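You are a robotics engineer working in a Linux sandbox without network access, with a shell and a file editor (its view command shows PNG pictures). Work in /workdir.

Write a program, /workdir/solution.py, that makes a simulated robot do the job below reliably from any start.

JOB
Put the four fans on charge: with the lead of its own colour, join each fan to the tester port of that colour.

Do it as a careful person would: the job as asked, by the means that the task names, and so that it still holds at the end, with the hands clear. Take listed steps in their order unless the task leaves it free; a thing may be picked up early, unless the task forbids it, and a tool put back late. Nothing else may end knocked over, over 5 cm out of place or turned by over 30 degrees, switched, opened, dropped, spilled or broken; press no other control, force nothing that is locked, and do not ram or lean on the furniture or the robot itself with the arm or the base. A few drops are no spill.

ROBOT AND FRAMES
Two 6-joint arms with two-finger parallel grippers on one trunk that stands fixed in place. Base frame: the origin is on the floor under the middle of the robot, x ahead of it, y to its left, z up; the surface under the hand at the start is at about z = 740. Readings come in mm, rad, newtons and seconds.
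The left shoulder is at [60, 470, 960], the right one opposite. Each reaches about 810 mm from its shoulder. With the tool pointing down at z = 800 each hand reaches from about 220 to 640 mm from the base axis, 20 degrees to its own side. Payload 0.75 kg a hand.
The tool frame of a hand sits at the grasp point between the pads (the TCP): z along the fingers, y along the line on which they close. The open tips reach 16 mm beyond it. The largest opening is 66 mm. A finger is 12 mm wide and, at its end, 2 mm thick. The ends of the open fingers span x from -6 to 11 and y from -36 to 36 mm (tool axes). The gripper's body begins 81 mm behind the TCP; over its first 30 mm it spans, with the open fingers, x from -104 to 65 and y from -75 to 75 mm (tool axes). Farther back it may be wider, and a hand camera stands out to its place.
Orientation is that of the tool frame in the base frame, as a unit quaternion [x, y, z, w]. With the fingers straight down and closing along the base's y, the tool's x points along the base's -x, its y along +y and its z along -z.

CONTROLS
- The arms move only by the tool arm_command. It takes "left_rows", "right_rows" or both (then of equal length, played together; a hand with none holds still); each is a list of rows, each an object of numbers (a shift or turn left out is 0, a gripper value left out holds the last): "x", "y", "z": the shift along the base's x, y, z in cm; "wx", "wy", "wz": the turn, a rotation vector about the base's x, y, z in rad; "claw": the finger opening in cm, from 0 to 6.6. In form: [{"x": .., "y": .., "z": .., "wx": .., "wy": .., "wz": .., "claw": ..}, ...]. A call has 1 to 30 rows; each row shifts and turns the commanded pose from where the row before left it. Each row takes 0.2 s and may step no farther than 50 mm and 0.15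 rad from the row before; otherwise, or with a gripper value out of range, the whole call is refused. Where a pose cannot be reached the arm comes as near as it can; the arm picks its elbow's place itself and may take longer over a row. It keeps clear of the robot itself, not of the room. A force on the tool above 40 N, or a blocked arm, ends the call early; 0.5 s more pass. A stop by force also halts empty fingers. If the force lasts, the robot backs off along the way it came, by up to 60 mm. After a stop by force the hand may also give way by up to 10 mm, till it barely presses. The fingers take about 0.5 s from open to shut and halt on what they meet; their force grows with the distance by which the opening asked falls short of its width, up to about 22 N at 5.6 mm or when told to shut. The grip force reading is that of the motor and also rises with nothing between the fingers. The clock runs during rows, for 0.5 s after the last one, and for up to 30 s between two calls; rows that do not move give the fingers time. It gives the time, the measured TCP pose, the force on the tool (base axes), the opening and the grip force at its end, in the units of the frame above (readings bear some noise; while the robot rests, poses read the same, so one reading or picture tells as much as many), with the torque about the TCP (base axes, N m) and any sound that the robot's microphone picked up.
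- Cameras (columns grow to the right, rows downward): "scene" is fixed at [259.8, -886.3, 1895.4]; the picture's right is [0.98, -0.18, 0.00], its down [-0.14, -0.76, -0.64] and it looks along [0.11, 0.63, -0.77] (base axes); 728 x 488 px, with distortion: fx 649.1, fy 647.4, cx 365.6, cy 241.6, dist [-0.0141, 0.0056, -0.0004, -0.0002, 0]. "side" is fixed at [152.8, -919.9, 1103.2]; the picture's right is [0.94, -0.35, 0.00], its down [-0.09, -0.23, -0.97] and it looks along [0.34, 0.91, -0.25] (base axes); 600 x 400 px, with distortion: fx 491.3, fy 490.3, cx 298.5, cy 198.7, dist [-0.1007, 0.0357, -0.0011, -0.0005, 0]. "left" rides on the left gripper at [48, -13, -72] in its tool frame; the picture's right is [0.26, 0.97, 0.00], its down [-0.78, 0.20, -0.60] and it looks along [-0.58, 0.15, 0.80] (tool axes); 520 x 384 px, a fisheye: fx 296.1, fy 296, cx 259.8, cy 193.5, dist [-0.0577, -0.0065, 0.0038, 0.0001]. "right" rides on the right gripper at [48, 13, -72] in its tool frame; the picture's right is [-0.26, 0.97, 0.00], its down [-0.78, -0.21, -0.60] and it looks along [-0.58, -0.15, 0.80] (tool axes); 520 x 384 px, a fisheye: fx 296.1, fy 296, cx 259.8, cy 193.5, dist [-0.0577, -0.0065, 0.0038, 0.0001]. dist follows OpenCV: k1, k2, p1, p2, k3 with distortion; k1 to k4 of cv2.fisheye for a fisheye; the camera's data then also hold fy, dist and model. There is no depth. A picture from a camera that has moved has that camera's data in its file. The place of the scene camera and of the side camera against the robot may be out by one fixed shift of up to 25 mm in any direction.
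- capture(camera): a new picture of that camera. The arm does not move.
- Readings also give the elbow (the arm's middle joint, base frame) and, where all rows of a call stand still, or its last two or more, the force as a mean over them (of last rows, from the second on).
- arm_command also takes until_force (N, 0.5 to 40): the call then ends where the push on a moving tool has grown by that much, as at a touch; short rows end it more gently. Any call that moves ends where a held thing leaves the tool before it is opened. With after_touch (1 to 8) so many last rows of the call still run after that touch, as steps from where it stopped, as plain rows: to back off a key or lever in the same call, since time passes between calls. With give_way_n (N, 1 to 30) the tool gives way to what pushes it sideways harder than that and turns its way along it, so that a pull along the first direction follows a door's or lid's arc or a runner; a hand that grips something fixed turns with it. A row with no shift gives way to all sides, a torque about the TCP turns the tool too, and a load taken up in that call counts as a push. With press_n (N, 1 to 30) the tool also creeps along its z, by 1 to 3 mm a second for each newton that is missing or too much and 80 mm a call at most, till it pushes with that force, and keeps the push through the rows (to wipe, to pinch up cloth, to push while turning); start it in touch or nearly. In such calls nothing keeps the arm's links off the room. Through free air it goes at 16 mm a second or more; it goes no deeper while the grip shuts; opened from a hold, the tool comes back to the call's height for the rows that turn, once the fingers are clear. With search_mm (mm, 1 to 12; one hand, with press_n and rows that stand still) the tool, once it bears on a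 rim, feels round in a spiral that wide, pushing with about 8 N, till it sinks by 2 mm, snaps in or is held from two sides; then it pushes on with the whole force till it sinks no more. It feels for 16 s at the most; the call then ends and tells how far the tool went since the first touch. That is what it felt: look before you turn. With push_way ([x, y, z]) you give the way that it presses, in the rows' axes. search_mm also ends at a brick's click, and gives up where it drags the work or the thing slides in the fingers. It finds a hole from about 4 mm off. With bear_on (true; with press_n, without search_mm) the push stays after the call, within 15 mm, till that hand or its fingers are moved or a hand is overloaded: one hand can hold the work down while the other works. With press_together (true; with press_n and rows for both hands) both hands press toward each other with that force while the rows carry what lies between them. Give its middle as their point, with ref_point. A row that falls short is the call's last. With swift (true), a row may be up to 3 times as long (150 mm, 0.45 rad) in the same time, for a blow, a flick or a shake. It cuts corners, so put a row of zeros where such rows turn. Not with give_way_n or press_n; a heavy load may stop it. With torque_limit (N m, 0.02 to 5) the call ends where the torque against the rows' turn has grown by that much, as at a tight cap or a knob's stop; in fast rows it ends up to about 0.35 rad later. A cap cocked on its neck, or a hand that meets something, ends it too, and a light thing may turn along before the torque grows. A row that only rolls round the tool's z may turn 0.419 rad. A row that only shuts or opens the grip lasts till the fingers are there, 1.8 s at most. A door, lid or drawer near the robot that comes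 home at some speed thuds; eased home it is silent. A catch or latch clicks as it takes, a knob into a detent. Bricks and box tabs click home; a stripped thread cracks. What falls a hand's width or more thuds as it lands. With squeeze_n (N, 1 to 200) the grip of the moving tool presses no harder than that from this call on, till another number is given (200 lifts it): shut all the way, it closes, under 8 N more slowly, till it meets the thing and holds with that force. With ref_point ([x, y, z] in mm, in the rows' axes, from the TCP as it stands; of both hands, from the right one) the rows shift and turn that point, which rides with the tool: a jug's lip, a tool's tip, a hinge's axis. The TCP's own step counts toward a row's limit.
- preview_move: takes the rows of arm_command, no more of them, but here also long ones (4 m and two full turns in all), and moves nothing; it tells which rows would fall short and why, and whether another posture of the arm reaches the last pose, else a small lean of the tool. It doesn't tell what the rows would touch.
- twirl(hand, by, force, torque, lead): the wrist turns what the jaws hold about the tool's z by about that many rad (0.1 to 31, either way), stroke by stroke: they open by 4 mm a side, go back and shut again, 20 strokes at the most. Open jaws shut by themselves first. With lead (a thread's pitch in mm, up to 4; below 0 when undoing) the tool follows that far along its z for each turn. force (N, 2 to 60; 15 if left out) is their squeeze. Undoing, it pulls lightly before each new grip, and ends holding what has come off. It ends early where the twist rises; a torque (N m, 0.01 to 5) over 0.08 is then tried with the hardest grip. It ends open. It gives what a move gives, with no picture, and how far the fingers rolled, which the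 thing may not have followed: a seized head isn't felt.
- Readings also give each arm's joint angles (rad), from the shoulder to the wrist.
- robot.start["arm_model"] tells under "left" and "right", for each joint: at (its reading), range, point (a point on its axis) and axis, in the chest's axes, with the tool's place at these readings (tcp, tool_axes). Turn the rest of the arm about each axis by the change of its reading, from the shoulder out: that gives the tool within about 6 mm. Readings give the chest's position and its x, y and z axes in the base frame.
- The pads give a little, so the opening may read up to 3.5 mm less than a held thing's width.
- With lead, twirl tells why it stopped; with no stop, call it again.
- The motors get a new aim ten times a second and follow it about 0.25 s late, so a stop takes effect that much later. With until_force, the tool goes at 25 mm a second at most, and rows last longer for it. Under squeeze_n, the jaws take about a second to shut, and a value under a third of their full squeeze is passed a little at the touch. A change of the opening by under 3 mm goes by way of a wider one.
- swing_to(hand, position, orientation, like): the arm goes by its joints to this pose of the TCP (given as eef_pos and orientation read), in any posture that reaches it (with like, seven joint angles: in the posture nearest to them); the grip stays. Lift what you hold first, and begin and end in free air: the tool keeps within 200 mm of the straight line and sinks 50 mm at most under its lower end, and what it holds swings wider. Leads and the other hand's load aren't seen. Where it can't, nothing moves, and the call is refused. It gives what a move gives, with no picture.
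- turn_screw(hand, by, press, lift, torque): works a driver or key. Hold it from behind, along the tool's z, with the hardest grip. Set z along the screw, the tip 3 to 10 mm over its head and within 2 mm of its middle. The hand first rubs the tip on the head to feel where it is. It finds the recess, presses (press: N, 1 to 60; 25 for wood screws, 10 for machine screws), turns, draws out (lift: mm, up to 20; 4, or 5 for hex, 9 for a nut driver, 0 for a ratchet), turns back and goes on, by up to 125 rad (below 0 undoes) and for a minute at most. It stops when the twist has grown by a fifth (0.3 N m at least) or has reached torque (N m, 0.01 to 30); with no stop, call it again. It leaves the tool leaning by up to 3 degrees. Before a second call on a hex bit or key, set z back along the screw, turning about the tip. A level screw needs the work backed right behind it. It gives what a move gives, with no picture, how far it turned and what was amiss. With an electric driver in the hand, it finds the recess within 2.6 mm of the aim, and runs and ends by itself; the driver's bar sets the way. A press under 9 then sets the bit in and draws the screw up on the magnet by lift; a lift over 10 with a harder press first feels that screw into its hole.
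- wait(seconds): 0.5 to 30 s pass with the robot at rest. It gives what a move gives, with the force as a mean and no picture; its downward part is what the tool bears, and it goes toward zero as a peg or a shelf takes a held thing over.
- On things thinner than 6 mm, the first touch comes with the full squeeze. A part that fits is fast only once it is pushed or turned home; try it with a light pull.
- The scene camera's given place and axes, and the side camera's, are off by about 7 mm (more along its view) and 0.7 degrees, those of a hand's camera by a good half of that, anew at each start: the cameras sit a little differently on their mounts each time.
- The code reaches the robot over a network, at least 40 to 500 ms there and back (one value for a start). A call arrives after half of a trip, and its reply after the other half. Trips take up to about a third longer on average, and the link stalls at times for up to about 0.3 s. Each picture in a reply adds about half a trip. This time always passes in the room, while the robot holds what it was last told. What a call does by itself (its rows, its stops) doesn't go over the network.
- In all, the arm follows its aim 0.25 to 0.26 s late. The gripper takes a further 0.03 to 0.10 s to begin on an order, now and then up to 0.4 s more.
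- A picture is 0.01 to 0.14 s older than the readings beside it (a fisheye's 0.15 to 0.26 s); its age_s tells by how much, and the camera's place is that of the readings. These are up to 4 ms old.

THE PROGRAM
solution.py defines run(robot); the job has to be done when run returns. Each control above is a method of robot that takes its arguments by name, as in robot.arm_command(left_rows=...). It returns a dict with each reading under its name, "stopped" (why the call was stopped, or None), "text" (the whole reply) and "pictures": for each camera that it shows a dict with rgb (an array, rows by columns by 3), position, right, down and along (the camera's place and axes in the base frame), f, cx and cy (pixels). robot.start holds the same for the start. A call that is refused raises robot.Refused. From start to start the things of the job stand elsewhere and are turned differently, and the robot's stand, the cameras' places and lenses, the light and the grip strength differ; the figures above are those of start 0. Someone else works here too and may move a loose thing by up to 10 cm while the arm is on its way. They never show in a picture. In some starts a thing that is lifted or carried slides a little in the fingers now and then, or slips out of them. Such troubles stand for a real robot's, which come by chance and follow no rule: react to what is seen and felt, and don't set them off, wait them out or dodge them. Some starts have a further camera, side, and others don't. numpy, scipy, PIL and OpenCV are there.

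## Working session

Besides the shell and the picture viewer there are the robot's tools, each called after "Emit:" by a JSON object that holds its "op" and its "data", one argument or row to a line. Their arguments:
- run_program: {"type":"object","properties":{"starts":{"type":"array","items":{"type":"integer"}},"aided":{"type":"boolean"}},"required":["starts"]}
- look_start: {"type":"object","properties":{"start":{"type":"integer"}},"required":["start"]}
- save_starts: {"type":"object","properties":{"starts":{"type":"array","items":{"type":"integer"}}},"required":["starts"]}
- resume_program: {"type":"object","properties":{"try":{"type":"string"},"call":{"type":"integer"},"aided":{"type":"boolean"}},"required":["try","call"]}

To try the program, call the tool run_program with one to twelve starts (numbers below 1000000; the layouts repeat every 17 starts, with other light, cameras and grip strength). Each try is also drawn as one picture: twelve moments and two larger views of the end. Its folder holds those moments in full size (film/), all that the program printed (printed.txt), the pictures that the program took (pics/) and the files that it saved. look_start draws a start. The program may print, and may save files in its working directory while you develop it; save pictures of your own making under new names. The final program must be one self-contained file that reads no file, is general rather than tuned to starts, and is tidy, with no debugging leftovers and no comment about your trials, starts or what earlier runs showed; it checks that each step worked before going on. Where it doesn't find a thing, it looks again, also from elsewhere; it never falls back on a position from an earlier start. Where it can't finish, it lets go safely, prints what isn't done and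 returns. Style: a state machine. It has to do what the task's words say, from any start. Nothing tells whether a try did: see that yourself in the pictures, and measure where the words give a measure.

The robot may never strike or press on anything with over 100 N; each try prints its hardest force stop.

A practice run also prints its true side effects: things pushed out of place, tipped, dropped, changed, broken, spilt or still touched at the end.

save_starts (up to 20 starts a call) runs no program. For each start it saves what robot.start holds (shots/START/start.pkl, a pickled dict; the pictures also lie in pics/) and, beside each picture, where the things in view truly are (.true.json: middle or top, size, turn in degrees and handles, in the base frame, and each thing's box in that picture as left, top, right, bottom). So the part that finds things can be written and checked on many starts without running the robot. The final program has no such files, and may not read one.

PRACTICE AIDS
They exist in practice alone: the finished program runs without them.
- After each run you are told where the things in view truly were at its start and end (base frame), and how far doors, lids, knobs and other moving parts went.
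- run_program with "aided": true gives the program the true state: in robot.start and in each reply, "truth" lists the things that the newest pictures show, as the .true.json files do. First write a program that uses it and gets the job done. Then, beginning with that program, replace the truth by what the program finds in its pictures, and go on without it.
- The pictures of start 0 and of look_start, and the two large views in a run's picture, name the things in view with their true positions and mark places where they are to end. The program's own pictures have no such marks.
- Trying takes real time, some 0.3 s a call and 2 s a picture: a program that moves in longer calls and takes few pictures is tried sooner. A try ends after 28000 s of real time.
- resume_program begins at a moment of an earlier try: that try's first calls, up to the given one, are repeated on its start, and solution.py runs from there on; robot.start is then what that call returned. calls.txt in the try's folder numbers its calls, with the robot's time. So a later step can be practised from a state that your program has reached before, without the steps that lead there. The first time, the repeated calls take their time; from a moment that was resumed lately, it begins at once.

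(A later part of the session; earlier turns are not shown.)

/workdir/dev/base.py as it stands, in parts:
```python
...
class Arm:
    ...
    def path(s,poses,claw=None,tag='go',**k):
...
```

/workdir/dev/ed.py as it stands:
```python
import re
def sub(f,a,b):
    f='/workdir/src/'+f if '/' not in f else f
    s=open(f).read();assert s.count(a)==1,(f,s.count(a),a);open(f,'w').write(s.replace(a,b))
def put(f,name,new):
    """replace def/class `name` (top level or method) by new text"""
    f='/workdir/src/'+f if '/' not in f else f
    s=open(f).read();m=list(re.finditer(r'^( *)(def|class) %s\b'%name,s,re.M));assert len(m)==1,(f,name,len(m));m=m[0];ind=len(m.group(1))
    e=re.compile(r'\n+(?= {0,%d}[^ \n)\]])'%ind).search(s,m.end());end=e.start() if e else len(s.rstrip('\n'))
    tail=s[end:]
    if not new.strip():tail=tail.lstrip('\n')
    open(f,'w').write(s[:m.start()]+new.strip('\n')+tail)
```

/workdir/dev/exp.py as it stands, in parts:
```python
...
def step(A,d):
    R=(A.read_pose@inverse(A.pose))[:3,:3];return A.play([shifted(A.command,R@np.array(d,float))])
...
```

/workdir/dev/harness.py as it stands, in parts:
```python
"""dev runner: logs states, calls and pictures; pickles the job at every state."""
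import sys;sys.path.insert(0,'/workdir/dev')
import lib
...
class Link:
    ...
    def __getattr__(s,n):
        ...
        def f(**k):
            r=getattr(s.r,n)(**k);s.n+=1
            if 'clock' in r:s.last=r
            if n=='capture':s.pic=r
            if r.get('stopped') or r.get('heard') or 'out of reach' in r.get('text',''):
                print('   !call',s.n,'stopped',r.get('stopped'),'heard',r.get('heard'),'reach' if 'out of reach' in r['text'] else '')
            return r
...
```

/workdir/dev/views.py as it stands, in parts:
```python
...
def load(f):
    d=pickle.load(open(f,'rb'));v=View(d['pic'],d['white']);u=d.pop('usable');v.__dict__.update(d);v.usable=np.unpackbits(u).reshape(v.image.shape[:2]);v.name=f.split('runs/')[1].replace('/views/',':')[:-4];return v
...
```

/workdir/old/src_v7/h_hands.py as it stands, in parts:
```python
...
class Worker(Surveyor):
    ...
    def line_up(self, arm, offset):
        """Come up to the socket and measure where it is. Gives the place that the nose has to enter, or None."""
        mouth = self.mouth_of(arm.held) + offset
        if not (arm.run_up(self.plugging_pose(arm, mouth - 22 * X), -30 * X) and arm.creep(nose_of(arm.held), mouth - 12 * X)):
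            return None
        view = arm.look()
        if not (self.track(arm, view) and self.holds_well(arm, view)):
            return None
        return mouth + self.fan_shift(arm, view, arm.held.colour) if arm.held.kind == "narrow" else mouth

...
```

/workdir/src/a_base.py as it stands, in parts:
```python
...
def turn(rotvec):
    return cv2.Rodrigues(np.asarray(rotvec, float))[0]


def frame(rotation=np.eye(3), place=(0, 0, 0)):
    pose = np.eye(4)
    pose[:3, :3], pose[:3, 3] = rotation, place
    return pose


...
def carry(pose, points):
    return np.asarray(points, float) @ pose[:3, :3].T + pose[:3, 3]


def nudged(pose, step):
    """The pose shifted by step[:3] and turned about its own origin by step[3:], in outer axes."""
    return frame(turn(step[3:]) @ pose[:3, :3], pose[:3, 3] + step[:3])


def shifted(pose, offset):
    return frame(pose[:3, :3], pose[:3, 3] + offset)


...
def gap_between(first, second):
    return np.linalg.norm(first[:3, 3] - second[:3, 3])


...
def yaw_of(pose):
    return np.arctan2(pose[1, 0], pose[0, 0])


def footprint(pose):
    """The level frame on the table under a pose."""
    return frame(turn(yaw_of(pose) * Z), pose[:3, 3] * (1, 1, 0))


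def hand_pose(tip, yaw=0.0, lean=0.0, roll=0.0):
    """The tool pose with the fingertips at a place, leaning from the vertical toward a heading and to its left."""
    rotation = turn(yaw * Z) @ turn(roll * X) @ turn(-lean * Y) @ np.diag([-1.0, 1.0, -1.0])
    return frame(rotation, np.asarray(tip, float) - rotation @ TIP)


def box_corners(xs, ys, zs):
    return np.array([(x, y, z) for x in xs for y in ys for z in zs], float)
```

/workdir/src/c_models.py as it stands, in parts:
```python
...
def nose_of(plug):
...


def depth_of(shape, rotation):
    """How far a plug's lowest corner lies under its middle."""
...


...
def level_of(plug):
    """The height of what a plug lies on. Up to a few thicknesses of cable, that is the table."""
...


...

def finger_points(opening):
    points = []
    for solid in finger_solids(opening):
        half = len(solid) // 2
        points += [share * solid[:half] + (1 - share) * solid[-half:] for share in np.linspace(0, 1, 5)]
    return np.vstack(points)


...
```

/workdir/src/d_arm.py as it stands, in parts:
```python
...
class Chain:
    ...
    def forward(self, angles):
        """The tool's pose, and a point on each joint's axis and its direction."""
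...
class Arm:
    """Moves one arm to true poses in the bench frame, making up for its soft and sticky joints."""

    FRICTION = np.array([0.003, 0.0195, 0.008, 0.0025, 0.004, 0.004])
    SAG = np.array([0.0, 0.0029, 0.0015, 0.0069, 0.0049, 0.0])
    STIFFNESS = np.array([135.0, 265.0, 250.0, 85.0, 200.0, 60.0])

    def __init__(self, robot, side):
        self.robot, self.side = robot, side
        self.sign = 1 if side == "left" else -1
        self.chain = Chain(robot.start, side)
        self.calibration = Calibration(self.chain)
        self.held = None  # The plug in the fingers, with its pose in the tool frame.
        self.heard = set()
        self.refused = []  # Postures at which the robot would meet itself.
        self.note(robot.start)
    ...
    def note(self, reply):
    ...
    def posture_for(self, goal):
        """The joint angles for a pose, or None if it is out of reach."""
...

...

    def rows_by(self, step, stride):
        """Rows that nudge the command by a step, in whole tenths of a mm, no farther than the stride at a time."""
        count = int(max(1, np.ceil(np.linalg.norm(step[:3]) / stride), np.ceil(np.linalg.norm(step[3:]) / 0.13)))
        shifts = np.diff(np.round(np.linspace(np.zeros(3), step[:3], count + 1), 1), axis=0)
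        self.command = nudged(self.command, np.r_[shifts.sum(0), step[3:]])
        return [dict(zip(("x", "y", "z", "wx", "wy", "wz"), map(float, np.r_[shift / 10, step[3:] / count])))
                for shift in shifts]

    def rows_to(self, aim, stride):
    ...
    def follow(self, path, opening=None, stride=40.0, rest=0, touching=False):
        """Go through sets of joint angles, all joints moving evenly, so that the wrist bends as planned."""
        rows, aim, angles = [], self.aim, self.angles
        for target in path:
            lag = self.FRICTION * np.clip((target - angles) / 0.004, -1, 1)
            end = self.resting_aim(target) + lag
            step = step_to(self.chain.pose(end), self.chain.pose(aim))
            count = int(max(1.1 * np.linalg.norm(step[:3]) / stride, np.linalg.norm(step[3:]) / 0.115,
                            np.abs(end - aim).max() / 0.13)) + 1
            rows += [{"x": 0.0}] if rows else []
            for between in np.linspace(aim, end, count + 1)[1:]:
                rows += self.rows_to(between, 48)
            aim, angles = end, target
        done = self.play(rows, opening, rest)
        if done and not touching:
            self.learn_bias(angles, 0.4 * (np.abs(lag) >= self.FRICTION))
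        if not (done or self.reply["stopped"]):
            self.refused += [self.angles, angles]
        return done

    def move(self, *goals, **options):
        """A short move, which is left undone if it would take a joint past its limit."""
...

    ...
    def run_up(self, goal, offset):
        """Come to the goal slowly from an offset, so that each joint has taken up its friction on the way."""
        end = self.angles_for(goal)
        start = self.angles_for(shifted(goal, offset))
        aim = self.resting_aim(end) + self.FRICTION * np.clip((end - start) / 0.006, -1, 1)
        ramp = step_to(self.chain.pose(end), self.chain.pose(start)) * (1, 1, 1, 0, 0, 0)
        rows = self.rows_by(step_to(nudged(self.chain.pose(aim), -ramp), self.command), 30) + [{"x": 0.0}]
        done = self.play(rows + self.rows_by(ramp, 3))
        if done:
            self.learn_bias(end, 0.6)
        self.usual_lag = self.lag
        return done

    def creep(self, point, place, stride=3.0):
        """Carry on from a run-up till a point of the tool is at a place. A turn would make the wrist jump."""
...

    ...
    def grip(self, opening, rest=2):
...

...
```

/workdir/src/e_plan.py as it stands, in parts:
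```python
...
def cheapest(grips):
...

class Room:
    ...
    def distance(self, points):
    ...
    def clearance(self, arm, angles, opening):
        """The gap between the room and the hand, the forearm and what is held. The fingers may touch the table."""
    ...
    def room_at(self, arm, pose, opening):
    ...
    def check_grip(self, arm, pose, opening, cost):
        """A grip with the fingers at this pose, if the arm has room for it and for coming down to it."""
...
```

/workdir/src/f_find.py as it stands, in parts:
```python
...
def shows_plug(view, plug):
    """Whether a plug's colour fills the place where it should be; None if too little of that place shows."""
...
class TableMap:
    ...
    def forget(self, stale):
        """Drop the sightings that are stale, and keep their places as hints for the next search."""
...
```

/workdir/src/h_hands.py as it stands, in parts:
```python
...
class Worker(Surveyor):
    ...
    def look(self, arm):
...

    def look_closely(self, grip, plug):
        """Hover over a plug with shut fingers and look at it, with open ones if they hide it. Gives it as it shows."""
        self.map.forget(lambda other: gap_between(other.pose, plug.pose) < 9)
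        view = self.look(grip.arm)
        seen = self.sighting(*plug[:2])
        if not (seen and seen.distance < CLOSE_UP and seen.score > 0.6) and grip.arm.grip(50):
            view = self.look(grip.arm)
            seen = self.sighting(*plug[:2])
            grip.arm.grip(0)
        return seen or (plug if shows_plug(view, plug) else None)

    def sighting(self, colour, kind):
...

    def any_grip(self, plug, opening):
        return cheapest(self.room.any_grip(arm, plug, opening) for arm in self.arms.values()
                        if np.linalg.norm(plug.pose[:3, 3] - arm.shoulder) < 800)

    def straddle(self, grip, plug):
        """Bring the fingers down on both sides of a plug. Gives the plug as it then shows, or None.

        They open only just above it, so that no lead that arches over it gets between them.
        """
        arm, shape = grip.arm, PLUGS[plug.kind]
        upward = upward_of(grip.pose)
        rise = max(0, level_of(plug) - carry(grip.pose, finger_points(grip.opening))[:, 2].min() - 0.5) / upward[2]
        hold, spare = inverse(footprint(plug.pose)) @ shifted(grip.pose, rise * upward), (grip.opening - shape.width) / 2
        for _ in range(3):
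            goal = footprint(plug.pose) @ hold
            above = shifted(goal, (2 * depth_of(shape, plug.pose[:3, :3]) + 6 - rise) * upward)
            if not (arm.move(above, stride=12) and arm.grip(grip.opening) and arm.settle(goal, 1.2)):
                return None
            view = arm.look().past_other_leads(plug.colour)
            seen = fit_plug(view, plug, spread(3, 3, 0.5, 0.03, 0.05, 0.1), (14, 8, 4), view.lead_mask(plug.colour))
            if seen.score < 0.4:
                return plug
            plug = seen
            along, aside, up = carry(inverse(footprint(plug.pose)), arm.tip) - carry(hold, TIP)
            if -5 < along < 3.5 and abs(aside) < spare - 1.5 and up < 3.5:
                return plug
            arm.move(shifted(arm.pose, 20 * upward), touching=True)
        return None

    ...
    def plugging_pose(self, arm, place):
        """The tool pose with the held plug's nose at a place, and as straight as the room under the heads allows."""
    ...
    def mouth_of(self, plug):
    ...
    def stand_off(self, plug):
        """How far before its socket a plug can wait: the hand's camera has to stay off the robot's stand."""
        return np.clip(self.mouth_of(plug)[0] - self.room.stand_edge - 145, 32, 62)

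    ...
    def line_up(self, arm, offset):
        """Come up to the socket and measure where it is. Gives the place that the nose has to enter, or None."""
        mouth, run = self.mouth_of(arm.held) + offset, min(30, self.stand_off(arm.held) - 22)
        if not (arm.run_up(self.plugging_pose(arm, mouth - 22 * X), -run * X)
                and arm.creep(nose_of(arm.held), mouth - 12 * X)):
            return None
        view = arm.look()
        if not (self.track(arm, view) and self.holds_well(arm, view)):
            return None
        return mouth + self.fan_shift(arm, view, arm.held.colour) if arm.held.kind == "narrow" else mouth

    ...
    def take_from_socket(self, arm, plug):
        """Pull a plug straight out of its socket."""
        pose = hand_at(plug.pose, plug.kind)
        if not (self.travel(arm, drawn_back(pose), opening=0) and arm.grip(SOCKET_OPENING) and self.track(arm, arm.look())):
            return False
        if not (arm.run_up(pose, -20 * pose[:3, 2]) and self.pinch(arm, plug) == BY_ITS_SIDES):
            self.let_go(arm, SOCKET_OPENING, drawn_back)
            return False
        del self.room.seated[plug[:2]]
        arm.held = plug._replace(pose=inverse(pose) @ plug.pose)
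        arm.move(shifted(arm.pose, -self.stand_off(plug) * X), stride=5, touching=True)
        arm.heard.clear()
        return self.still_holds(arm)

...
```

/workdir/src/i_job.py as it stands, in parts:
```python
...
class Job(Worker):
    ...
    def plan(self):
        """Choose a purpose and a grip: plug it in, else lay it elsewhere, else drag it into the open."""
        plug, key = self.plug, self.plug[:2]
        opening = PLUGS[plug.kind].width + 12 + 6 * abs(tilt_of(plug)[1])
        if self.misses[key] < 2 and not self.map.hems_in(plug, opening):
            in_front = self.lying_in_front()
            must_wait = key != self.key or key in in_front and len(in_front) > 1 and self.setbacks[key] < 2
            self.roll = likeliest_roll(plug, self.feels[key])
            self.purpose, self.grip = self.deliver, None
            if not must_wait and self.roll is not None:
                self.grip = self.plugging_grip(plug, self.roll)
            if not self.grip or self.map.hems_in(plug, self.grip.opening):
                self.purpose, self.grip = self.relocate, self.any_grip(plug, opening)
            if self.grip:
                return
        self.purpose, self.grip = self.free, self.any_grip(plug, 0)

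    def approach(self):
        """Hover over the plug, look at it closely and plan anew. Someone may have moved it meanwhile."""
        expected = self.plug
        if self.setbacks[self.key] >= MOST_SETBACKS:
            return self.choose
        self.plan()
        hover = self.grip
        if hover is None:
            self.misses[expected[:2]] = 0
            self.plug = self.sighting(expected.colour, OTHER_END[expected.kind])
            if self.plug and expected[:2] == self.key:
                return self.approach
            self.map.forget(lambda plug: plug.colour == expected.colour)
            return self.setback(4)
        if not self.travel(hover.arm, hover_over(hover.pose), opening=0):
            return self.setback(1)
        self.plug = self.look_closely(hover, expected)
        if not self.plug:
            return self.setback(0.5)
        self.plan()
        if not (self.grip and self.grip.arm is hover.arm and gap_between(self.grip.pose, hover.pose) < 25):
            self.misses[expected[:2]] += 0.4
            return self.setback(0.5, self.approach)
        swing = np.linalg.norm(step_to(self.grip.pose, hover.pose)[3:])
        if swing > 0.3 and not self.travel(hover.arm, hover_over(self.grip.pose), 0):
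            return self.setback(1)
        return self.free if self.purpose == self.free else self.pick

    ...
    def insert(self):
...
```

View /workdir/v/m.png

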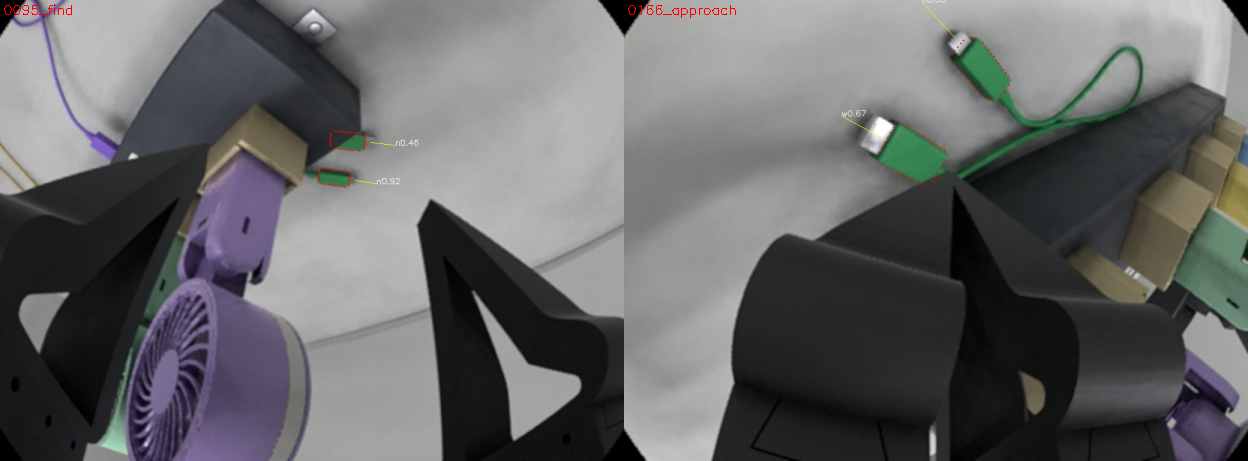

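```bash
cd /workdir && cat > /tmp/e2.py <<'E'
import sys;sys.path.insert(0,'/workdir/dev')
from ed import *
put('d_arm.py','rows_by','''
    def rows_by(self, step, stride):
        """Rows that nudge the command by a step, in whole tenths of a mm, no farther than the stride at a time."""
        count = int(max(1, np.ceil(np.linalg.norm(step[:3]) / stride), np.ceil(np.linalg.norm(step[3:]) / 0.13)))
        shifts = np.diff(np.round(np.linspace(np.zeros(3), step[:3], count + 1), 1), axis=0)
        self.command = nudged(self.command, np.r_[shifts.sum(0), step[3:]])
        return [np.r_[shift, step[3:] / count] for shift in shifts]
''')
put('d_arm.py','play','''
    def send(self, rows, opening):
        """Make one call, unless the robot refuses it or foresees that it would fall short."""
        claw = {} if opening is None else {"claw": float(opening) / 10}
        order = {self.side + "_rows": [dict(zip(self.ROW_KEYS, map(float, row / self.ROW_UNITS)), **claw) for row in rows]}
        try:
            far = np.linalg.norm(np.cumsum(rows, 0)[:, :3], axis=1).max() > 15
            if far and "fall short" in self.robot.preview_move(**order)["text"]:
                return False
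            self.note(self.robot.arm_command(**order))
        except self.robot.Refused:
            return False
        return True

    def play(self, rows, opening=None, rest=0):
        """Run the rows; tells whether the arm went all the way."""
        rows = rows + rest * [self.PAUSE]
        for first in range(0, len(rows), 30):
            if not self.send(rows[first:first + 30], opening):
                self.refused.append(self.aim)
                for row in rows[first:][::-1]:
                    self.command = nudged(self.command, -row)
                return False
            if self.reply["stopped"] or "out of reach" in self.reply["text"]:
                self.command = self.read_pose
                return False
        return True
''')
sub('d_arm.py','''            rows += [{"x": 0.0}] if rows else []
''','''            rows += [self.PAUSE] if rows else []
''')
sub('d_arm.py','''        if not (done or self.reply["stopped"]):
            self.refused += [self.angles, angles]
''','')
sub('d_arm.py',''', self.command), 30) + [{"x": 0.0}]''',''', self.command), 30) + [self.PAUSE]''')
sub('d_arm.py','''    STIFFNESS = np.array([135.0, 265.0, 250.0, 85.0, 200.0, 60.0])
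''','''    STIFFNESS = np.array([135.0, 265.0, 250.0, 85.0, 200.0, 60.0])
    ROW_KEYS, ROW_UNITS, PAUSE = ("x", "y", "z", "wx", "wy", "wz"), (10, 10, 10, 1, 1, 1), np.zeros(6)
''')
put('e_plan.py','any_grip','''
    def first_choice(self, arm, costs, pose_for, opening):
        """The cheapest grip among some choices, for each of which there is a cost and a pose."""
        best = None
        for choice in sorted(costs, key=costs.get):
            if best and costs[choice] + 0.7 >= best.cost:
                break
            best = cheapest([best, self.check_grip(arm, pose_for(*choice), opening, costs[choice])])
        return best

    def any_grip(self, arm, plug, opening):
        """The most upright grip across a plug that the arm has room for."""
        def pose_for(flip, skew, lean, roll):
            pose = hand_pose((0, 0, 0), yaw_of(plug.pose) + flip + skew, lean, roll)
            tips = carry(pose, fingertips(opening))
            return shifted(pose, np.r_[plug.pose[:2, 3] - tips[:, :2].mean(0), level_of(plug) - tips[:, 2].min()])

        choices = product((0, np.pi), (0, 0.25, -0.25), (0.2, 0.55, -0.2, -0.5), (0, 0.2, -0.2))
        costs = {choice: np.abs(np.subtract(choice, (0, 0, 0.3, 0))) @ (0.15, 2, 0.5, 3) for choice in choices}
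        return self.first_choice(arm, costs, pose_for, opening)

    def pressing_grip(self, arm, plug):
        """The most upright pose that the arm has room for with its shut fingertips on top of a plug."""
        def pose_for(ahead, skew, lean, roll):
            pose = hand_pose((0, 0, 0), yaw_of(plug.pose) + skew, lean, roll)
            top = carry(plug.pose, ahead * X) + depth_of(PLUGS[plug.kind], plug.pose[:3, :3]) * Z
            tips = carry(pose, fingertips(0))
            return shifted(pose, np.r_[top[:2], max(top[2], 8)] - tips[tips[:, 2].argmin()])

        choices = product((0, 8), np.arange(-9, 9) * np.pi / 9, (0.2, 0.55, 0, -0.2, -0.5), (0, 0.3, -0.3, 0.65, -0.65))
        costs = {choice: np.abs(np.subtract(choice, (0, 0, 0.3, 0))) @ (0.05, 0.2, 0.5, 2) for choice in choices}
        return self.first_choice(arm, costs, pose_for, 0)
''')
sub('c_models.py','''def finger_points(opening):''','''def fingertips(opening):
    return box_corners((-1.25, TIP[0]), (-opening / 2, opening / 2), TIP[2:])


def finger_points(opening):''')
put('h_hands.py','look_closely','''
    def look_closely(self, arm, plug):
        """Look at the plug under the shut fingers, and open them if they hide it. Gives it as it shows."""
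        self.map.forget(lambda other: gap_between(other.pose, plug.pose) < 9)
        view = self.look(arm)
        seen = self.sighting(*plug[:2])
        clear = seen and seen.distance < CLOSE_UP and seen.score > 0.7
        if not clear and self.room.clearance(arm, arm.angles, 50) > 4 and arm.grip(50):
            view = self.look(arm)
            seen = max(filter(None, (self.sighting(*plug[:2]), seen)), key=lambda plug: plug.score, default=None)
            arm.grip(0)
        return seen or (plug if shows_plug(view, plug) else None)
''')
sub('i_job.py','self.look_closely(hover, expected)','self.look_closely(hover.arm, expected)')
sub('h_hands.py','''    def any_grip(self, plug, opening):
        return cheapest(self.room.any_grip(arm, plug, opening) for arm in self.arms.values()
                        if np.linalg.norm(plug.pose[:3, 3] - arm.shoulder) < 800)
''','''    def arms_near(self, plug):
        return [arm for arm in self.arms.values() if np.linalg.norm(plug.pose[:3, 3] - arm.shoulder) < 800]

    def any_grip(self, plug, opening):
        return cheapest(self.room.any_grip(arm, plug, opening) for arm in self.arms_near(plug))

    def pressing_grip(self, plug):
        return cheapest(self.room.pressing_grip(arm, plug) for arm in self.arms_near(plug))
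''')
sub('i_job.py','self.free, self.any_grip(plug, 0)','self.free, self.pressing_grip(plug)')
sub('h_hands.py',"self.room.stand_edge - 145, 32, 62)","self.room.stand_edge - 168, 26, 62)")
sub('h_hands.py',"""        mouth, run = self.mouth_of(arm.held) + offset, min(30, self.stand_off(arm.held) - 22)
        if not (arm.run_up(self.plugging_pose(arm, mouth - 22 * X), -run * X)
                and arm.creep(nose_of(arm.held), mouth - 12 * X)):
            return None
""","""        mouth = self.mouth_of(arm.held) + offset
        far = min(52, self.stand_off(arm.held))
        near = min(22, far - 10)
        if not (arm.run_up(self.plugging_pose(arm, mouth - near * X), (near - far) * X)
                and arm.creep(nose_of(arm.held), mouth - max(10, near - 10) * X)):
            return None
""")
sub('h_hands.py',"arm.move(shifted(arm.pose, -self.stand_off(plug) * X), stride=5, touching=True)","arm.move(shifted(arm.pose, -min(50, self.stand_off(plug) + 5) * X), stride=5, touching=True)")
# harness: previews
sub('/workdir/dev/harness.py',"""            r=getattr(s.r,n)(**k);s.n+=1
""","""            r=getattr(s.r,n)(**k);s.n+=1
            if n=='preview_move':
                if 'fall short' in r['text']:print('   !call',s.n,'stopped None heard None reach',r['text'][:160])
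                return r
""")
E
python3 /tmp/e2.py; cat > dev/t38.py <<'E'
import sys,time;sys.path.insert(0,'/workdir/dev')
from lib import *
job,name=pickle.load(open('/workdir/runs/044_start86/ck/0166.pkl','rb'))
arm=job.arms['left'];room=job.room
for place,y in (((146,182,4.5),43),((145.6,176.4,4.5),43),((170.5,143,4),38),((-50,300,4),38),((135,0,4),38)):
    plug=Plug('green','wide',frame(turn(np.radians(y)*Z),place));t=time.time()
    g=job.pressing_grip(plug);print(place,g and (g.cost,room.room_at(g.arm,g.pose,0),carry(g.pose,TIP),g.pose[:3,2]),time.time()-t)
    g=job.any_grip(plug,28);print('   ',g and (g.cost,room.room_at(g.arm,g.pose,0)))
E
python3 dev/t38.py; grep -n preview runs/043*/calls.txt | head -3
```

```text
(146, 182, 4.5) (np.float64(2.6131358231068504), np.float64(7.825981556574766), array([150.81, 179.01,  13.65]), array([-0.06, -0.48, -0.88])) 1.2454156875610352
    None
(145.6, 176.4, 4.5) (np.float64(2.6514586438054906), np.float64(7.534040894788471), array([150.41, 173.41,  13.65]), array([-0.06, -0.48, -0.88])) 1.2720375061035156
    None
(170.5, 143, 4) None 1.4524827003479004
    None
(-50, 300, 4) (np.float64(0.5523714765612511), np.float64(52.00703531601624), array([-50. , 300. ,   8.5]), array([ 0.16,  0.12, -0.98])) 0.006845235824584961
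    (np.float64(0.5546485282155351), np.float64(45.20794772271022))
(135, 0, 4) None 1.220365285873413
    None
1:1 0.2 s preview_move
2:2 0.6 s preview_move
3:3 1.0 s preview_move
```

```bash
cd /workdir && cat > /tmp/e3.py <<'E'
import sys;sys.path.insert(0,'/workdir/dev')
from ed import *
put('e_plan.py','pressing_grip','''
    def pressing_grip(self, arm, plug):
        """The most upright pose that the arm has room for with its shut fingertips on top of a plug."""
        def pose_for(ahead, yaw, lean, roll):
            pose = hand_pose((0, 0, 0), yaw, lean, roll)
            top = carry(plug.pose, ahead * X) + depth_of(PLUGS[plug.kind], plug.pose[:3, :3]) * Z
            tips = carry(pose, fingertips(0))
            touch = np.average(tips, 0, np.exp(-tips[:, 2]))
            return shifted(pose, np.r_[top[:2], max(top[2], 8)] - touch)

        choices = product((0, 7), np.radians(np.arange(-180, 180, 15)), (0.3, 0.55, 0.15, 0, -0.15, -0.3, -0.45),
                          (0, 0.3, -0.3, 0.55, -0.55, 0.75, -0.75))
        costs = {choice: np.abs(np.subtract(choice, (0, 0, 0.3, 0))) @ (0.04, 0.1, 0.5, 1.5) for choice in choices}
        return self.first_choice(arm, costs, pose_for, 0)
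''')
E
python3 /tmp/e3.py; python3 dev/t38.py; python3 - <<'E'
import sys;sys.path.insert(0,'/workdir/dev')
from lib import *
job,name=pickle.load(open('/workdir/runs/044_start86/ck/0166.pkl','rb'))
arm=job.arms['left'];room=job.room
pose=hand_pose((146,182,9),0,0,-0.6);q=arm.posture_for(pose);print(room.clearance(arm,q,0))
for d in ((0,0,0),(5,0,0),(-5,0,0),(0,5,0),(0,0,5)):
    p=shifted(pose,d);q=arm.posture_for(p);body=carry(p,HAND_BODY);e,w=carry(arm.calibration.bench,arm.chain.forward(q)[1][[2,4]])
    print(d,room.distance(body).min(),room.distance(carry(p,finger_points(0))).min(),room.distance(np.linspace(e,w,15)).min()-36)
E
```

```text
(146, 182, 4.5) (np.float64(2.067726419469412), np.float64(14.729217175329389), array([146.27, 186.77,   9.  ]), array([ 0.  , -0.52, -0.85])) 2.9325666427612305
    None
(145.6, 176.4, 4.5) (np.float64(2.1198643401290718), np.float64(14.325996339381362), array([145.87, 181.17,   9.  ]), array([ 0.  , -0.52, -0.85])) 3.130889654159546
    None
(170.5, 143, 4) (np.float64(2.8486148075637243), np.float64(14.694877118318514), array([184.44, 146.85,  10.37]), array([ 0.12, -0.71, -0.7 ])) 3.9196455478668213
    None
(-50, 300, 4) (np.float64(0.5018380848482041), np.float64(65.11248670345739), array([-50.5 , 300.  ,   8.35]), array([ 0.3 ,  0.  , -0.96])) 0.010799407958984375
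    (np.float64(0.5546485282155351), np.float64(45.20794772271022))
(135, 0, 4) None 3.327207088470459
    None
14.456658976707786
(0, 0, 0) 18.503284849897454 14.449999999999989 49.30924850767765
(5, 0, 0) 18.503284849897454 19.44999999999999 50.29285789794817
(-5, 0, 0) 18.503284849897454 9.449999999999989 48.597697640726324
(0, 5, 0) 21.61963896553865 14.708726062923084 54.01037065784766
(0, 0, 5) 19.794058166980502 14.631206273946466 48.6945571194876
```

```bash
cd /workdir && cat > /tmp/e4.py <<'E'
import sys;sys.path.insert(0,'/workdir/dev')
from ed import *
sub('h_hands.py',"""        for _ in range(3):
            goal = footprint(plug.pose) @ hold
""","""        drift = np.zeros(3)
        for _ in range(3):
            goal = shifted(footprint(plug.pose) @ hold, -drift)
""")
sub('h_hands.py',"""and up < 3.5:
                return plug
""","""and up < 4.5:
                return plug
            drift = 0.7 * np.clip(arm.tip - carry(goal, TIP), -6, 6) * (1, 1, 0)
""")
E
python3 /tmp/e4.py; python3 -c "
import sys;sys.path.insert(0,'dev');import harness"; cat solution.py
```

```text
import sys;sys.path.insert(0,'/workdir/dev')
import harness
def run(robot): harness.main(robot)
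```

Emit:
{"op": "run_program", "data": {
  "starts": [108,103,89,92,90,93,94,95]
}}

```text
start 108: the program ran to its end; ended at 827 s after 522 calls; force stops 0; side effects: none; picture: runs/046_start108/film.png
truly, at the start (base frame, mm): purple lead middle [404.0, 399.0, 742.0]; purple wide plug middle [511.0, 414.0, 744.0], turned -72.0 degrees; purple narrow plug middle [525.0, 368.0, 744.0], turned -72.0 degrees; green lead middle [296.0, 319.0, 742.0]; green wide plug middle [407.0, 370.0, 744.0], turned -77.0 degrees; green narrow plug middle [417.0, 323.0, 744.0], turned -77.0 degrees; yellow lead middle [272.0, -277.0, 742.0]; yellow wide plug middle [370.0, -205.0, 744.0], turned -64.0 degrees; yellow narrow plug middle [389.0, -249.0, 744.0], turned -65.0 degrees; blue lead middle [334.0, -341.0, 742.0]; blue wide plug middle [453.0, -317.0, 744.0], turned -90.0 degrees; blue narrow plug middle [452.0, -365.0, 744.0], turned -90.0 degrees; hand fan middle [455.0, 209.0, 898.0], turned -90.0 degrees; hand fan middle [455.0, 103.0, 898.0], turned -90.0 degrees; hand fan middle [455.0, -109.0, 898.0], turned -90.0 degrees; hand fan middle [455.0, -3.0, 898.0], turned -90.0 degrees
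truly, at the end (base frame, mm): purple lead middle [285.0, 162.0, 812.0]; purple wide plug middle [347.0, 92.0, 771.0], turned -90.0 degrees; purple narrow plug middle [411.0, 209.0, 871.0], turned 90.0 degrees; green lead middle [301.0, 180.0, 835.0]; green wide plug middle [347.0, 175.0, 771.0], turned -90.0 degrees; green narrow plug middle [412.0, 104.0, 871.0], turned -91.0 degrees; yellow lead middle [283.0, -6.0, 804.0]; yellow wide plug middle [348.0, -75.0, 771.0], turned -90.0 degrees; yellow narrow plug middle [411.0, -3.0, 870.0], turned -90.0 degrees; blue lead middle [286.0, -87.0, 789.0]; blue wide plug middle [348.0, 8.0, 771.0], turned -90.0 degrees; blue narrow plug middle [411.0, -109.0, 871.0], turned -90.0 degrees; hand fan middle [455.0, 209.0, 898.0], turned -90.0 degrees; hand fan middle [455.0, 103.0, 898.0], turned -91.0 degrees; hand fan middle [455.0, -109.0, 898.0], turned -90.0 degrees
seated 8 t=827 sb=0.5

start 103: the program ran to its end; ended at 812 s after 579 calls; force stops 0; side effects: none; picture: runs/046_start103/film.png
truly, at the start (base frame, mm): purple lead middle [278.0, 438.0, 742.0]; purple wide plug middle [398.0, 459.0, 744.0], turned -92.0 degrees; purple narrow plug middle [395.0, 411.0, 744.0], turned -92.0 degrees; green lead middle [601.0, 107.0, 743.0]; green wide plug middle [608.0, 231.0, 744.0], turned -47.0 degrees; green narrow plug middle [632.0, 193.0, 744.0], turned -52.0 degrees; yellow lead middle [266.0, -92.0, 741.0]; yellow wide plug middle [387.0, -107.0, 744.0], turned -109.0 degrees; yellow narrow plug middle [370.0, -152.0, 744.0], turned -109.0 degrees; blue lead middle [455.0, -390.0, 742.0]; blue wide plug middle [551.0, -314.0, 744.0], turned -63.0 degrees; blue narrow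 plug middle [571.0, -357.0, 744.0], turned -63.0 degrees; hand fan middle [555.0, -109.0, 898.0], turned -90.0 degrees; hand fan middle [555.0, -3.0, 898.0], turned -90.0 degrees; hand fan middle [555.0, 103.0, 898.0], turned -90.0 degrees; hand fan middle [555.0, 209.0, 898.0], turned -90.0 degrees
truly, at the end (base frame, mm): purple lead middle [393.0, 185.0, 808.0]; purple wide plug middle [447.0, 92.0, 771.0], turned -91.0 degrees; purple narrow plug middle [511.0, 209.0, 870.0], turned -90.0 degrees; green lead middle [456.0, 185.0, 852.0]; green wide plug middle [447.0, 175.0, 771.0], turned 90.0 degrees; green narrow plug middle [511.0, 103.0, 871.0], turned 90.0 degrees; yellow lead middle [387.0, -25.0, 792.0]; yellow wide plug middle [448.0, -75.0, 771.0], turned -90.0 degrees; yellow narrow plug middle [512.0, -3.0, 871.0], turned -90.0 degrees; blue lead middle [378.0, -81.0, 796.0]; blue wide plug middle [447.0, 8.0, 771.0], turned -90.0 degrees; blue narrow plug middle [510.0, -109.0, 870.0], turned -89.0 degrees; hand fan middle [555.0, 209.0, 898.0], turned -90.0 degrees; hand fan middle [555.0, 103.0, 898.0], turned -90.0 degrees; hand fan middle [555.0, -109.0, 898.0], turned -90.0 degrees
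seated 8 t=812 sb=3.2

start 89: the program ran to its end; ended at 606 s after 471 calls; force stops 0; side effects: none; picture: runs/046_start89/film.png
truly, at the start (base frame, mm): purple lead middle [488.0, 443.0, 742.0]; purple wide plug middle [605.0, 474.0, 744.0], turned -86.0 degrees; purple narrow plug middle [607.0, 426.0, 744.0], turned -86.0 degrees; green lead middle [497.0, 329.0, 742.0]; green wide plug middle [612.0, 371.0, 744.0], turned -82.0 degrees; green narrow plug middle [618.0, 323.0, 744.0], turned -82.0 degrees; yellow lead middle [323.0, -176.0, 742.0]; yellow wide plug middle [438.0, -215.0, 744.0], turned -120.0 degrees; yellow narrow plug middle [413.0, -256.0, 744.0], turned -120.0 degrees; blue lead middle [373.0, -395.0, 742.0]; blue wide plug middle [470.0, -321.0, 744.0], turned -64.0 degrees; blue narrow plug middle [490.0, -365.0, 744.0], turned -64.0 degrees; hand fan middle [555.0, -109.0, 898.0], turned -90.0 degrees; hand fan middle [555.0, 209.0, 898.0], turned -90.0 degrees; hand fan middle [555.0, -3.0, 898.0], turned -90.0 degrees; hand fan middle [555.0, 103.0, 898.0], turned -90.0 degrees
truly, at the end (base frame, mm): purple lead middle [403.0, 187.0, 777.0]; purple wide plug middle [447.0, 92.0, 771.0], turned -90.0 degrees; purple narrow plug middle [511.0, 209.0, 870.0], turned 90.0 degrees; green lead middle [433.0, 159.0, 789.0]; green wide plug middle [447.0, 175.0, 770.0], turned -90.0 degrees; green narrow plug middle [511.0, 103.0, 870.0], turned -89.0 degrees; yellow lead middle [381.0, -8.0, 807.0]; yellow wide plug middle [447.0, -75.0, 771.0], turned -90.0 degrees; yellow narrow plug middle [512.0, -3.0, 871.0], turned -90.0 degrees; blue lead middle [385.0, -87.0, 791.0]; blue wide plug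 middle [448.0, 8.0, 771.0], turned -90.0 degrees; blue narrow plug middle [511.0, -109.0, 871.0], turned -90.0 degrees; hand fan middle [555.0, 209.0, 898.0], turned -90.0 degrees; hand fan middle [555.0, 103.0, 898.0], turned -90.0 degrees; hand fan middle [555.0, -109.0, 898.0], turned -90.0 degrees
seated 8 t=606 sb=2.7

start 92: the program ran to its end; ended at 1089 s after 834 calls; force stops 0; side effects: none; picture: runs/046_start92/film.png
truly, at the start (base frame, mm): purple lead middle [338.0, 607.0, 742.0]; purple wide plug middle [450.0, 560.0, 744.0], turned -124.0 degrees; purple narrow plug middle [422.0, 521.0, 744.0], turned -124.0 degrees; green lead middle [419.0, 478.0, 742.0]; green wide plug middle [540.0, 504.0, 744.0], turned -94.0 degrees; green narrow plug middle [535.0, 456.0, 744.0], turned -94.0 degrees; yellow lead middle [279.0, -175.0, 743.0]; yellow wide plug middle [371.0, -95.0, 744.0], turned -60.0 degrees; yellow narrow plug middle [394.0, -137.0, 745.0], turned -60.0 degrees; blue lead middle [417.0, -150.0, 742.0]; blue wide plug middle [538.0, -137.0, 744.0], turned -95.0 degrees; blue narrow plug middle [533.0, -185.0, 744.0], turned -95.0 degrees; hand fan middle [505.0, -9.0, 898.0], turned -90.0 degrees; hand fan middle [505.0, 97.0, 898.0], turned -90.0 degrees; hand fan middle [505.0, 203.0, 898.0], turned -90.0 degrees; hand fan middle [505.0, 309.0, 898.0], turned -90.0 degrees
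truly, at the end (base frame, mm): purple lead middle [336.0, 284.0, 815.0]; purple wide plug middle [397.0, 192.0, 771.0], turned -90.0 degrees; purple narrow plug middle [461.0, 309.0, 870.0], turned 90.0 degrees; green lead middle [336.0, 209.0, 817.0]; green wide plug middle [398.0, 275.0, 771.0], turned -90.0 degrees; green narrow plug middle [461.0, 203.0, 871.0], turned -89.0 degrees; yellow lead middle [324.0, 67.0, 820.0]; yellow wide plug middle [398.0, 25.0, 771.0], turned -90.0 degrees; yellow narrow plug middle [461.0, 97.0, 871.0], turned -90.0 degrees; blue lead middle [388.0, 55.0, 791.0]; blue wide plug middle [398.0, 108.0, 771.0], turned 90.0 degrees; blue narrow plug middle [461.0, -9.0, 871.0], turned 90.0 degrees; hand fan middle [505.0, 309.0, 898.0], turned -90.0 degrees; hand fan middle [505.0, 203.0, 898.0], turned -90.0 degrees; hand fan middle [505.0, 97.0, 898.0], turned -90.0 degrees
seated 8 t=1089 sb=8.2

start 90: the program ran to its end; ended at 709 s after 489 calls; force stops 0; side effects: none; picture: runs/046_start90/film.png
truly, at the start (base frame, mm): purple lead middle [292.0, 326.0, 742.0]; purple wide plug middle [413.0, 336.0, 744.0], turned -96.0 degrees; purple narrow plug middle [406.0, 288.0, 744.0], turned -96.0 degrees; green lead middle [282.0, 140.0, 742.0]; green wide plug middle [400.0, 171.0, 744.0], turned -87.0 degrees; green narrow plug middle [401.0, 123.0, 744.0], turned -87.0 degrees; yellow lead middle [498.0, -244.0, 743.0]; yellow wide plug middle [621.0, -225.0, 744.0], turned -116.0 degrees; yellow narrow plug middle [599.0, -268.0, 744.0], turned -116.0 degrees; blue lead middle [436.0, -422.0, 742.0]; blue wide plug middle [537.0, -353.0, 744.0], turned -67.0 degrees; blue narrow plug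 middle [555.0, -398.0, 744.0], turned -67.0 degrees; hand fan middle [555.0, -159.0, 898.0], turned -90.0 degrees; hand fan middle [555.0, -53.0, 898.0], turned -90.0 degrees; hand fan middle [555.0, 159.0, 898.0], turned -90.0 degrees; hand fan middle [555.0, 53.0, 898.0], turned -90.0 degrees
truly, at the end (base frame, mm): purple lead middle [406.0, 138.0, 792.0]; purple wide plug middle [447.0, 42.0, 771.0], turned -90.0 degrees; purple narrow plug middle [511.0, 159.0, 871.0], turned -90.0 degrees; green lead middle [398.0, 54.0, 804.0]; green wide plug middle [446.0, 125.0, 771.0], turned -89.0 degrees; green narrow plug middle [511.0, 53.0, 870.0], turned 91.0 degrees; yellow lead middle [397.0, -118.0, 822.0]; yellow wide plug middle [448.0, -125.0, 771.0], turned -90.0 degrees; yellow narrow plug middle [511.0, -53.0, 872.0], turned -90.0 degrees; blue lead middle [388.0, -137.0, 784.0]; blue wide plug middle [447.0, -42.0, 771.0], turned -90.0 degrees; blue narrow plug middle [511.0, -159.0, 871.0], turned -91.0 degrees; hand fan middle [555.0, 159.0, 898.0], turned -90.0 degrees; hand fan middle [555.0, -159.0, 898.0], turned -90.0 degrees; hand fan middle [555.0, 53.0, 898.0], turned -90.0 degrees
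seated 8 t=708 sb=2.5

start 93: the program ran to its end; ended at 671 s after 431 calls; force stops 0; side effects: none; picture: runs/046_start93/film.png
truly, at the start (base frame, mm): purple lead middle [466.0, 322.0, 742.0]; purple wide plug middle [561.0, 398.0, 744.0], turned -63.0 degrees; purple narrow plug middle [582.0, 355.0, 744.0], turned -63.0 degrees; green lead middle [317.0, 244.0, 742.0]; green wide plug middle [431.0, 202.0, 744.0], turned -122.0 degrees; green narrow plug middle [405.0, 162.0, 744.0], turned -122.0 degrees; yellow lead middle [474.0, -289.0, 742.0]; yellow wide plug middle [596.0, -286.0, 744.0], turned -100.0 degrees; yellow narrow plug middle [587.0, -333.0, 744.0], turned -100.0 degrees; blue lead middle [341.0, -375.0, 742.0]; blue wide plug middle [461.0, -394.0, 744.0], turned -110.0 degrees; blue narrow plug middle [443.0, -439.0, 744.0], turned -110.0 degrees; hand fan middle [555.0, 159.0, 898.0], turned -90.0 degrees; hand fan middle [555.0, -159.0, 898.0], turned -90.0 degrees; hand fan middle [555.0, 53.0, 898.0], turned -90.0 degrees; hand fan middle [555.0, -53.0, 898.0], turned -90.0 degrees
truly, at the end (base frame, mm): purple lead middle [403.0, 141.0, 789.0]; purple wide plug middle [447.0, 42.0, 771.0], turned -90.0 degrees; purple narrow plug middle [511.0, 159.0, 871.0], turned 90.0 degrees; green lead middle [389.0, 96.0, 793.0]; green wide plug middle [447.0, 125.0, 771.0], turned -90.0 degrees; green narrow plug middle [511.0, 53.0, 870.0], turned -90.0 degrees; yellow lead middle [376.0, -65.0, 812.0]; yellow wide plug middle [447.0, -125.0, 771.0], turned -90.0 degrees; blue lead middle [383.0, -135.0, 792.0]; blue wide plug middle [448.0, -42.0, 771.0], turned -90.0 degrees; blue narrow plug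 middle [512.0, -159.0, 871.0], turned -90.0 degrees; hand fan middle [555.0, -159.0, 898.0], turned -90.0 degrees; hand fan middle [555.0, 159.0, 898.0], turned -90.0 degrees
seated 8 t=671 sb=1.2

start 94: the program ran to its end; ended at 717 s after 499 calls; force stops 0; side effects: none; picture: runs/046_start94/film.png
truly, at the start (base frame, mm): purple lead middle [450.0, 517.0, 742.0]; purple wide plug middle [571.0, 512.0, 744.0], turned -104.0 degrees; purple narrow plug middle [559.0, 465.0, 744.0], turned -104.0 degrees; green lead middle [288.0, 271.0, 742.0]; green wide plug middle [410.0, 274.0, 744.0], turned -100.0 degrees; green narrow plug middle [400.0, 227.0, 744.0], turned -100.0 degrees; yellow lead middle [359.0, -206.0, 742.0]; yellow wide plug middle [467.0, -151.0, 744.0], turned -74.0 degrees; yellow narrow plug middle [479.0, -197.0, 744.0], turned -74.0 degrees; blue lead middle [304.0, -387.0, 742.0]; blue wide plug middle [385.0, -296.0, 744.0], turned -53.0 degrees; blue narrow plug middle [413.0, -335.0, 744.0], turned -53.0 degrees; hand fan middle [555.0, -59.0, 898.0], turned -90.0 degrees; hand fan middle [555.0, 47.0, 898.0], turned -90.0 degrees; hand fan middle [555.0, 153.0, 898.0], turned -90.0 degrees; hand fan middle [555.0, 259.0, 898.0], turned -90.0 degrees
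truly, at the end (base frame, mm): purple lead middle [389.0, 220.0, 823.0]; purple wide plug middle [447.0, 142.0, 771.0], turned -90.0 degrees; purple narrow plug middle [512.0, 259.0, 871.0], turned 90.0 degrees; green lead middle [383.0, 198.0, 836.0]; green wide plug middle [447.0, 225.0, 771.0], turned -90.0 degrees; green narrow plug middle [512.0, 153.0, 871.0], turned -90.0 degrees; yellow lead middle [375.0, 19.0, 819.0]; yellow wide plug middle [447.0, -25.0, 771.0], turned -90.0 degrees; yellow narrow plug middle [512.0, 47.0, 871.0], turned -90.0 degrees; blue lead middle [379.0, -23.0, 802.0]; blue wide plug middle [448.0, 58.0, 771.0], turned -90.0 degrees; blue narrow plug middle [511.0, -59.0, 870.0], turned -90.0 degrees; hand fan middle [555.0, 259.0, 898.0], turned -90.0 degrees; hand fan middle [555.0, 153.0, 898.0], turned -90.0 degrees; hand fan middle [555.0, -59.0, 898.0], turned -90.0 degrees
seated 8 t=717 sb=5.0

start 95: the program ran to its end; ended at 574 s after 468 calls; force stops 0; side effects: none; picture: runs/046_start95/film.png
truly, at the start (base frame, mm): purple lead middle [421.0, 393.0, 742.0]; purple wide plug middle [533.0, 441.0, 744.0], turned -78.0 degrees; purple narrow plug middle [542.0, 394.0, 744.0], turned -78.0 degrees; green lead middle [274.0, 260.0, 742.0]; green wide plug middle [394.0, 282.0, 744.0], turned -91.0 degrees; green narrow plug middle [392.0, 234.0, 744.0], turned -91.0 degrees; yellow lead middle [485.0, -332.0, 742.0]; yellow wide plug middle [589.0, -269.0, 744.0], turned -70.0 degrees; yellow narrow plug middle [604.0, -314.0, 744.0], turned -70.0 degrees; blue lead middle [371.0, -432.0, 742.0]; blue wide plug middle [482.0, -383.0, 744.0], turned -77.0 degrees; blue narrow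 plug middle [492.0, -430.0, 744.0], turned -77.0 degrees; hand fan middle [555.0, 159.0, 898.0], turned -90.0 degrees; hand fan middle [555.0, 53.0, 898.0], turned -90.0 degrees; hand fan middle [555.0, -159.0, 898.0], turned -90.0 degrees; hand fan middle [555.0, -53.0, 898.0], turned -90.0 degrees
truly, at the end (base frame, mm): purple lead middle [387.0, 132.0, 817.0]; purple wide plug middle [446.0, 42.0, 771.0], turned -90.0 degrees; purple narrow plug middle [512.0, 159.0, 871.0], turned 90.0 degrees; green lead middle [384.0, 65.0, 826.0]; green wide plug middle [448.0, 125.0, 771.0], turned -90.0 degrees; green narrow plug middle [512.0, 53.0, 871.0], turned -90.0 degrees; yellow lead middle [376.0, -67.0, 807.0]; yellow wide plug middle [448.0, -125.0, 771.0], turned -90.0 degrees; blue lead middle [384.0, -136.0, 789.0]; blue wide plug middle [447.0, -42.0, 770.0], turned -90.0 degrees; blue narrow plug middle [510.0, -159.0, 871.0], turned -90.0 degrees; hand fan middle [555.0, -159.0, 898.0], turned -90.0 degrees; hand fan middle [555.0, 159.0, 898.0], turned -90.0 degrees
seated 8 t=574 sb=2.7
```

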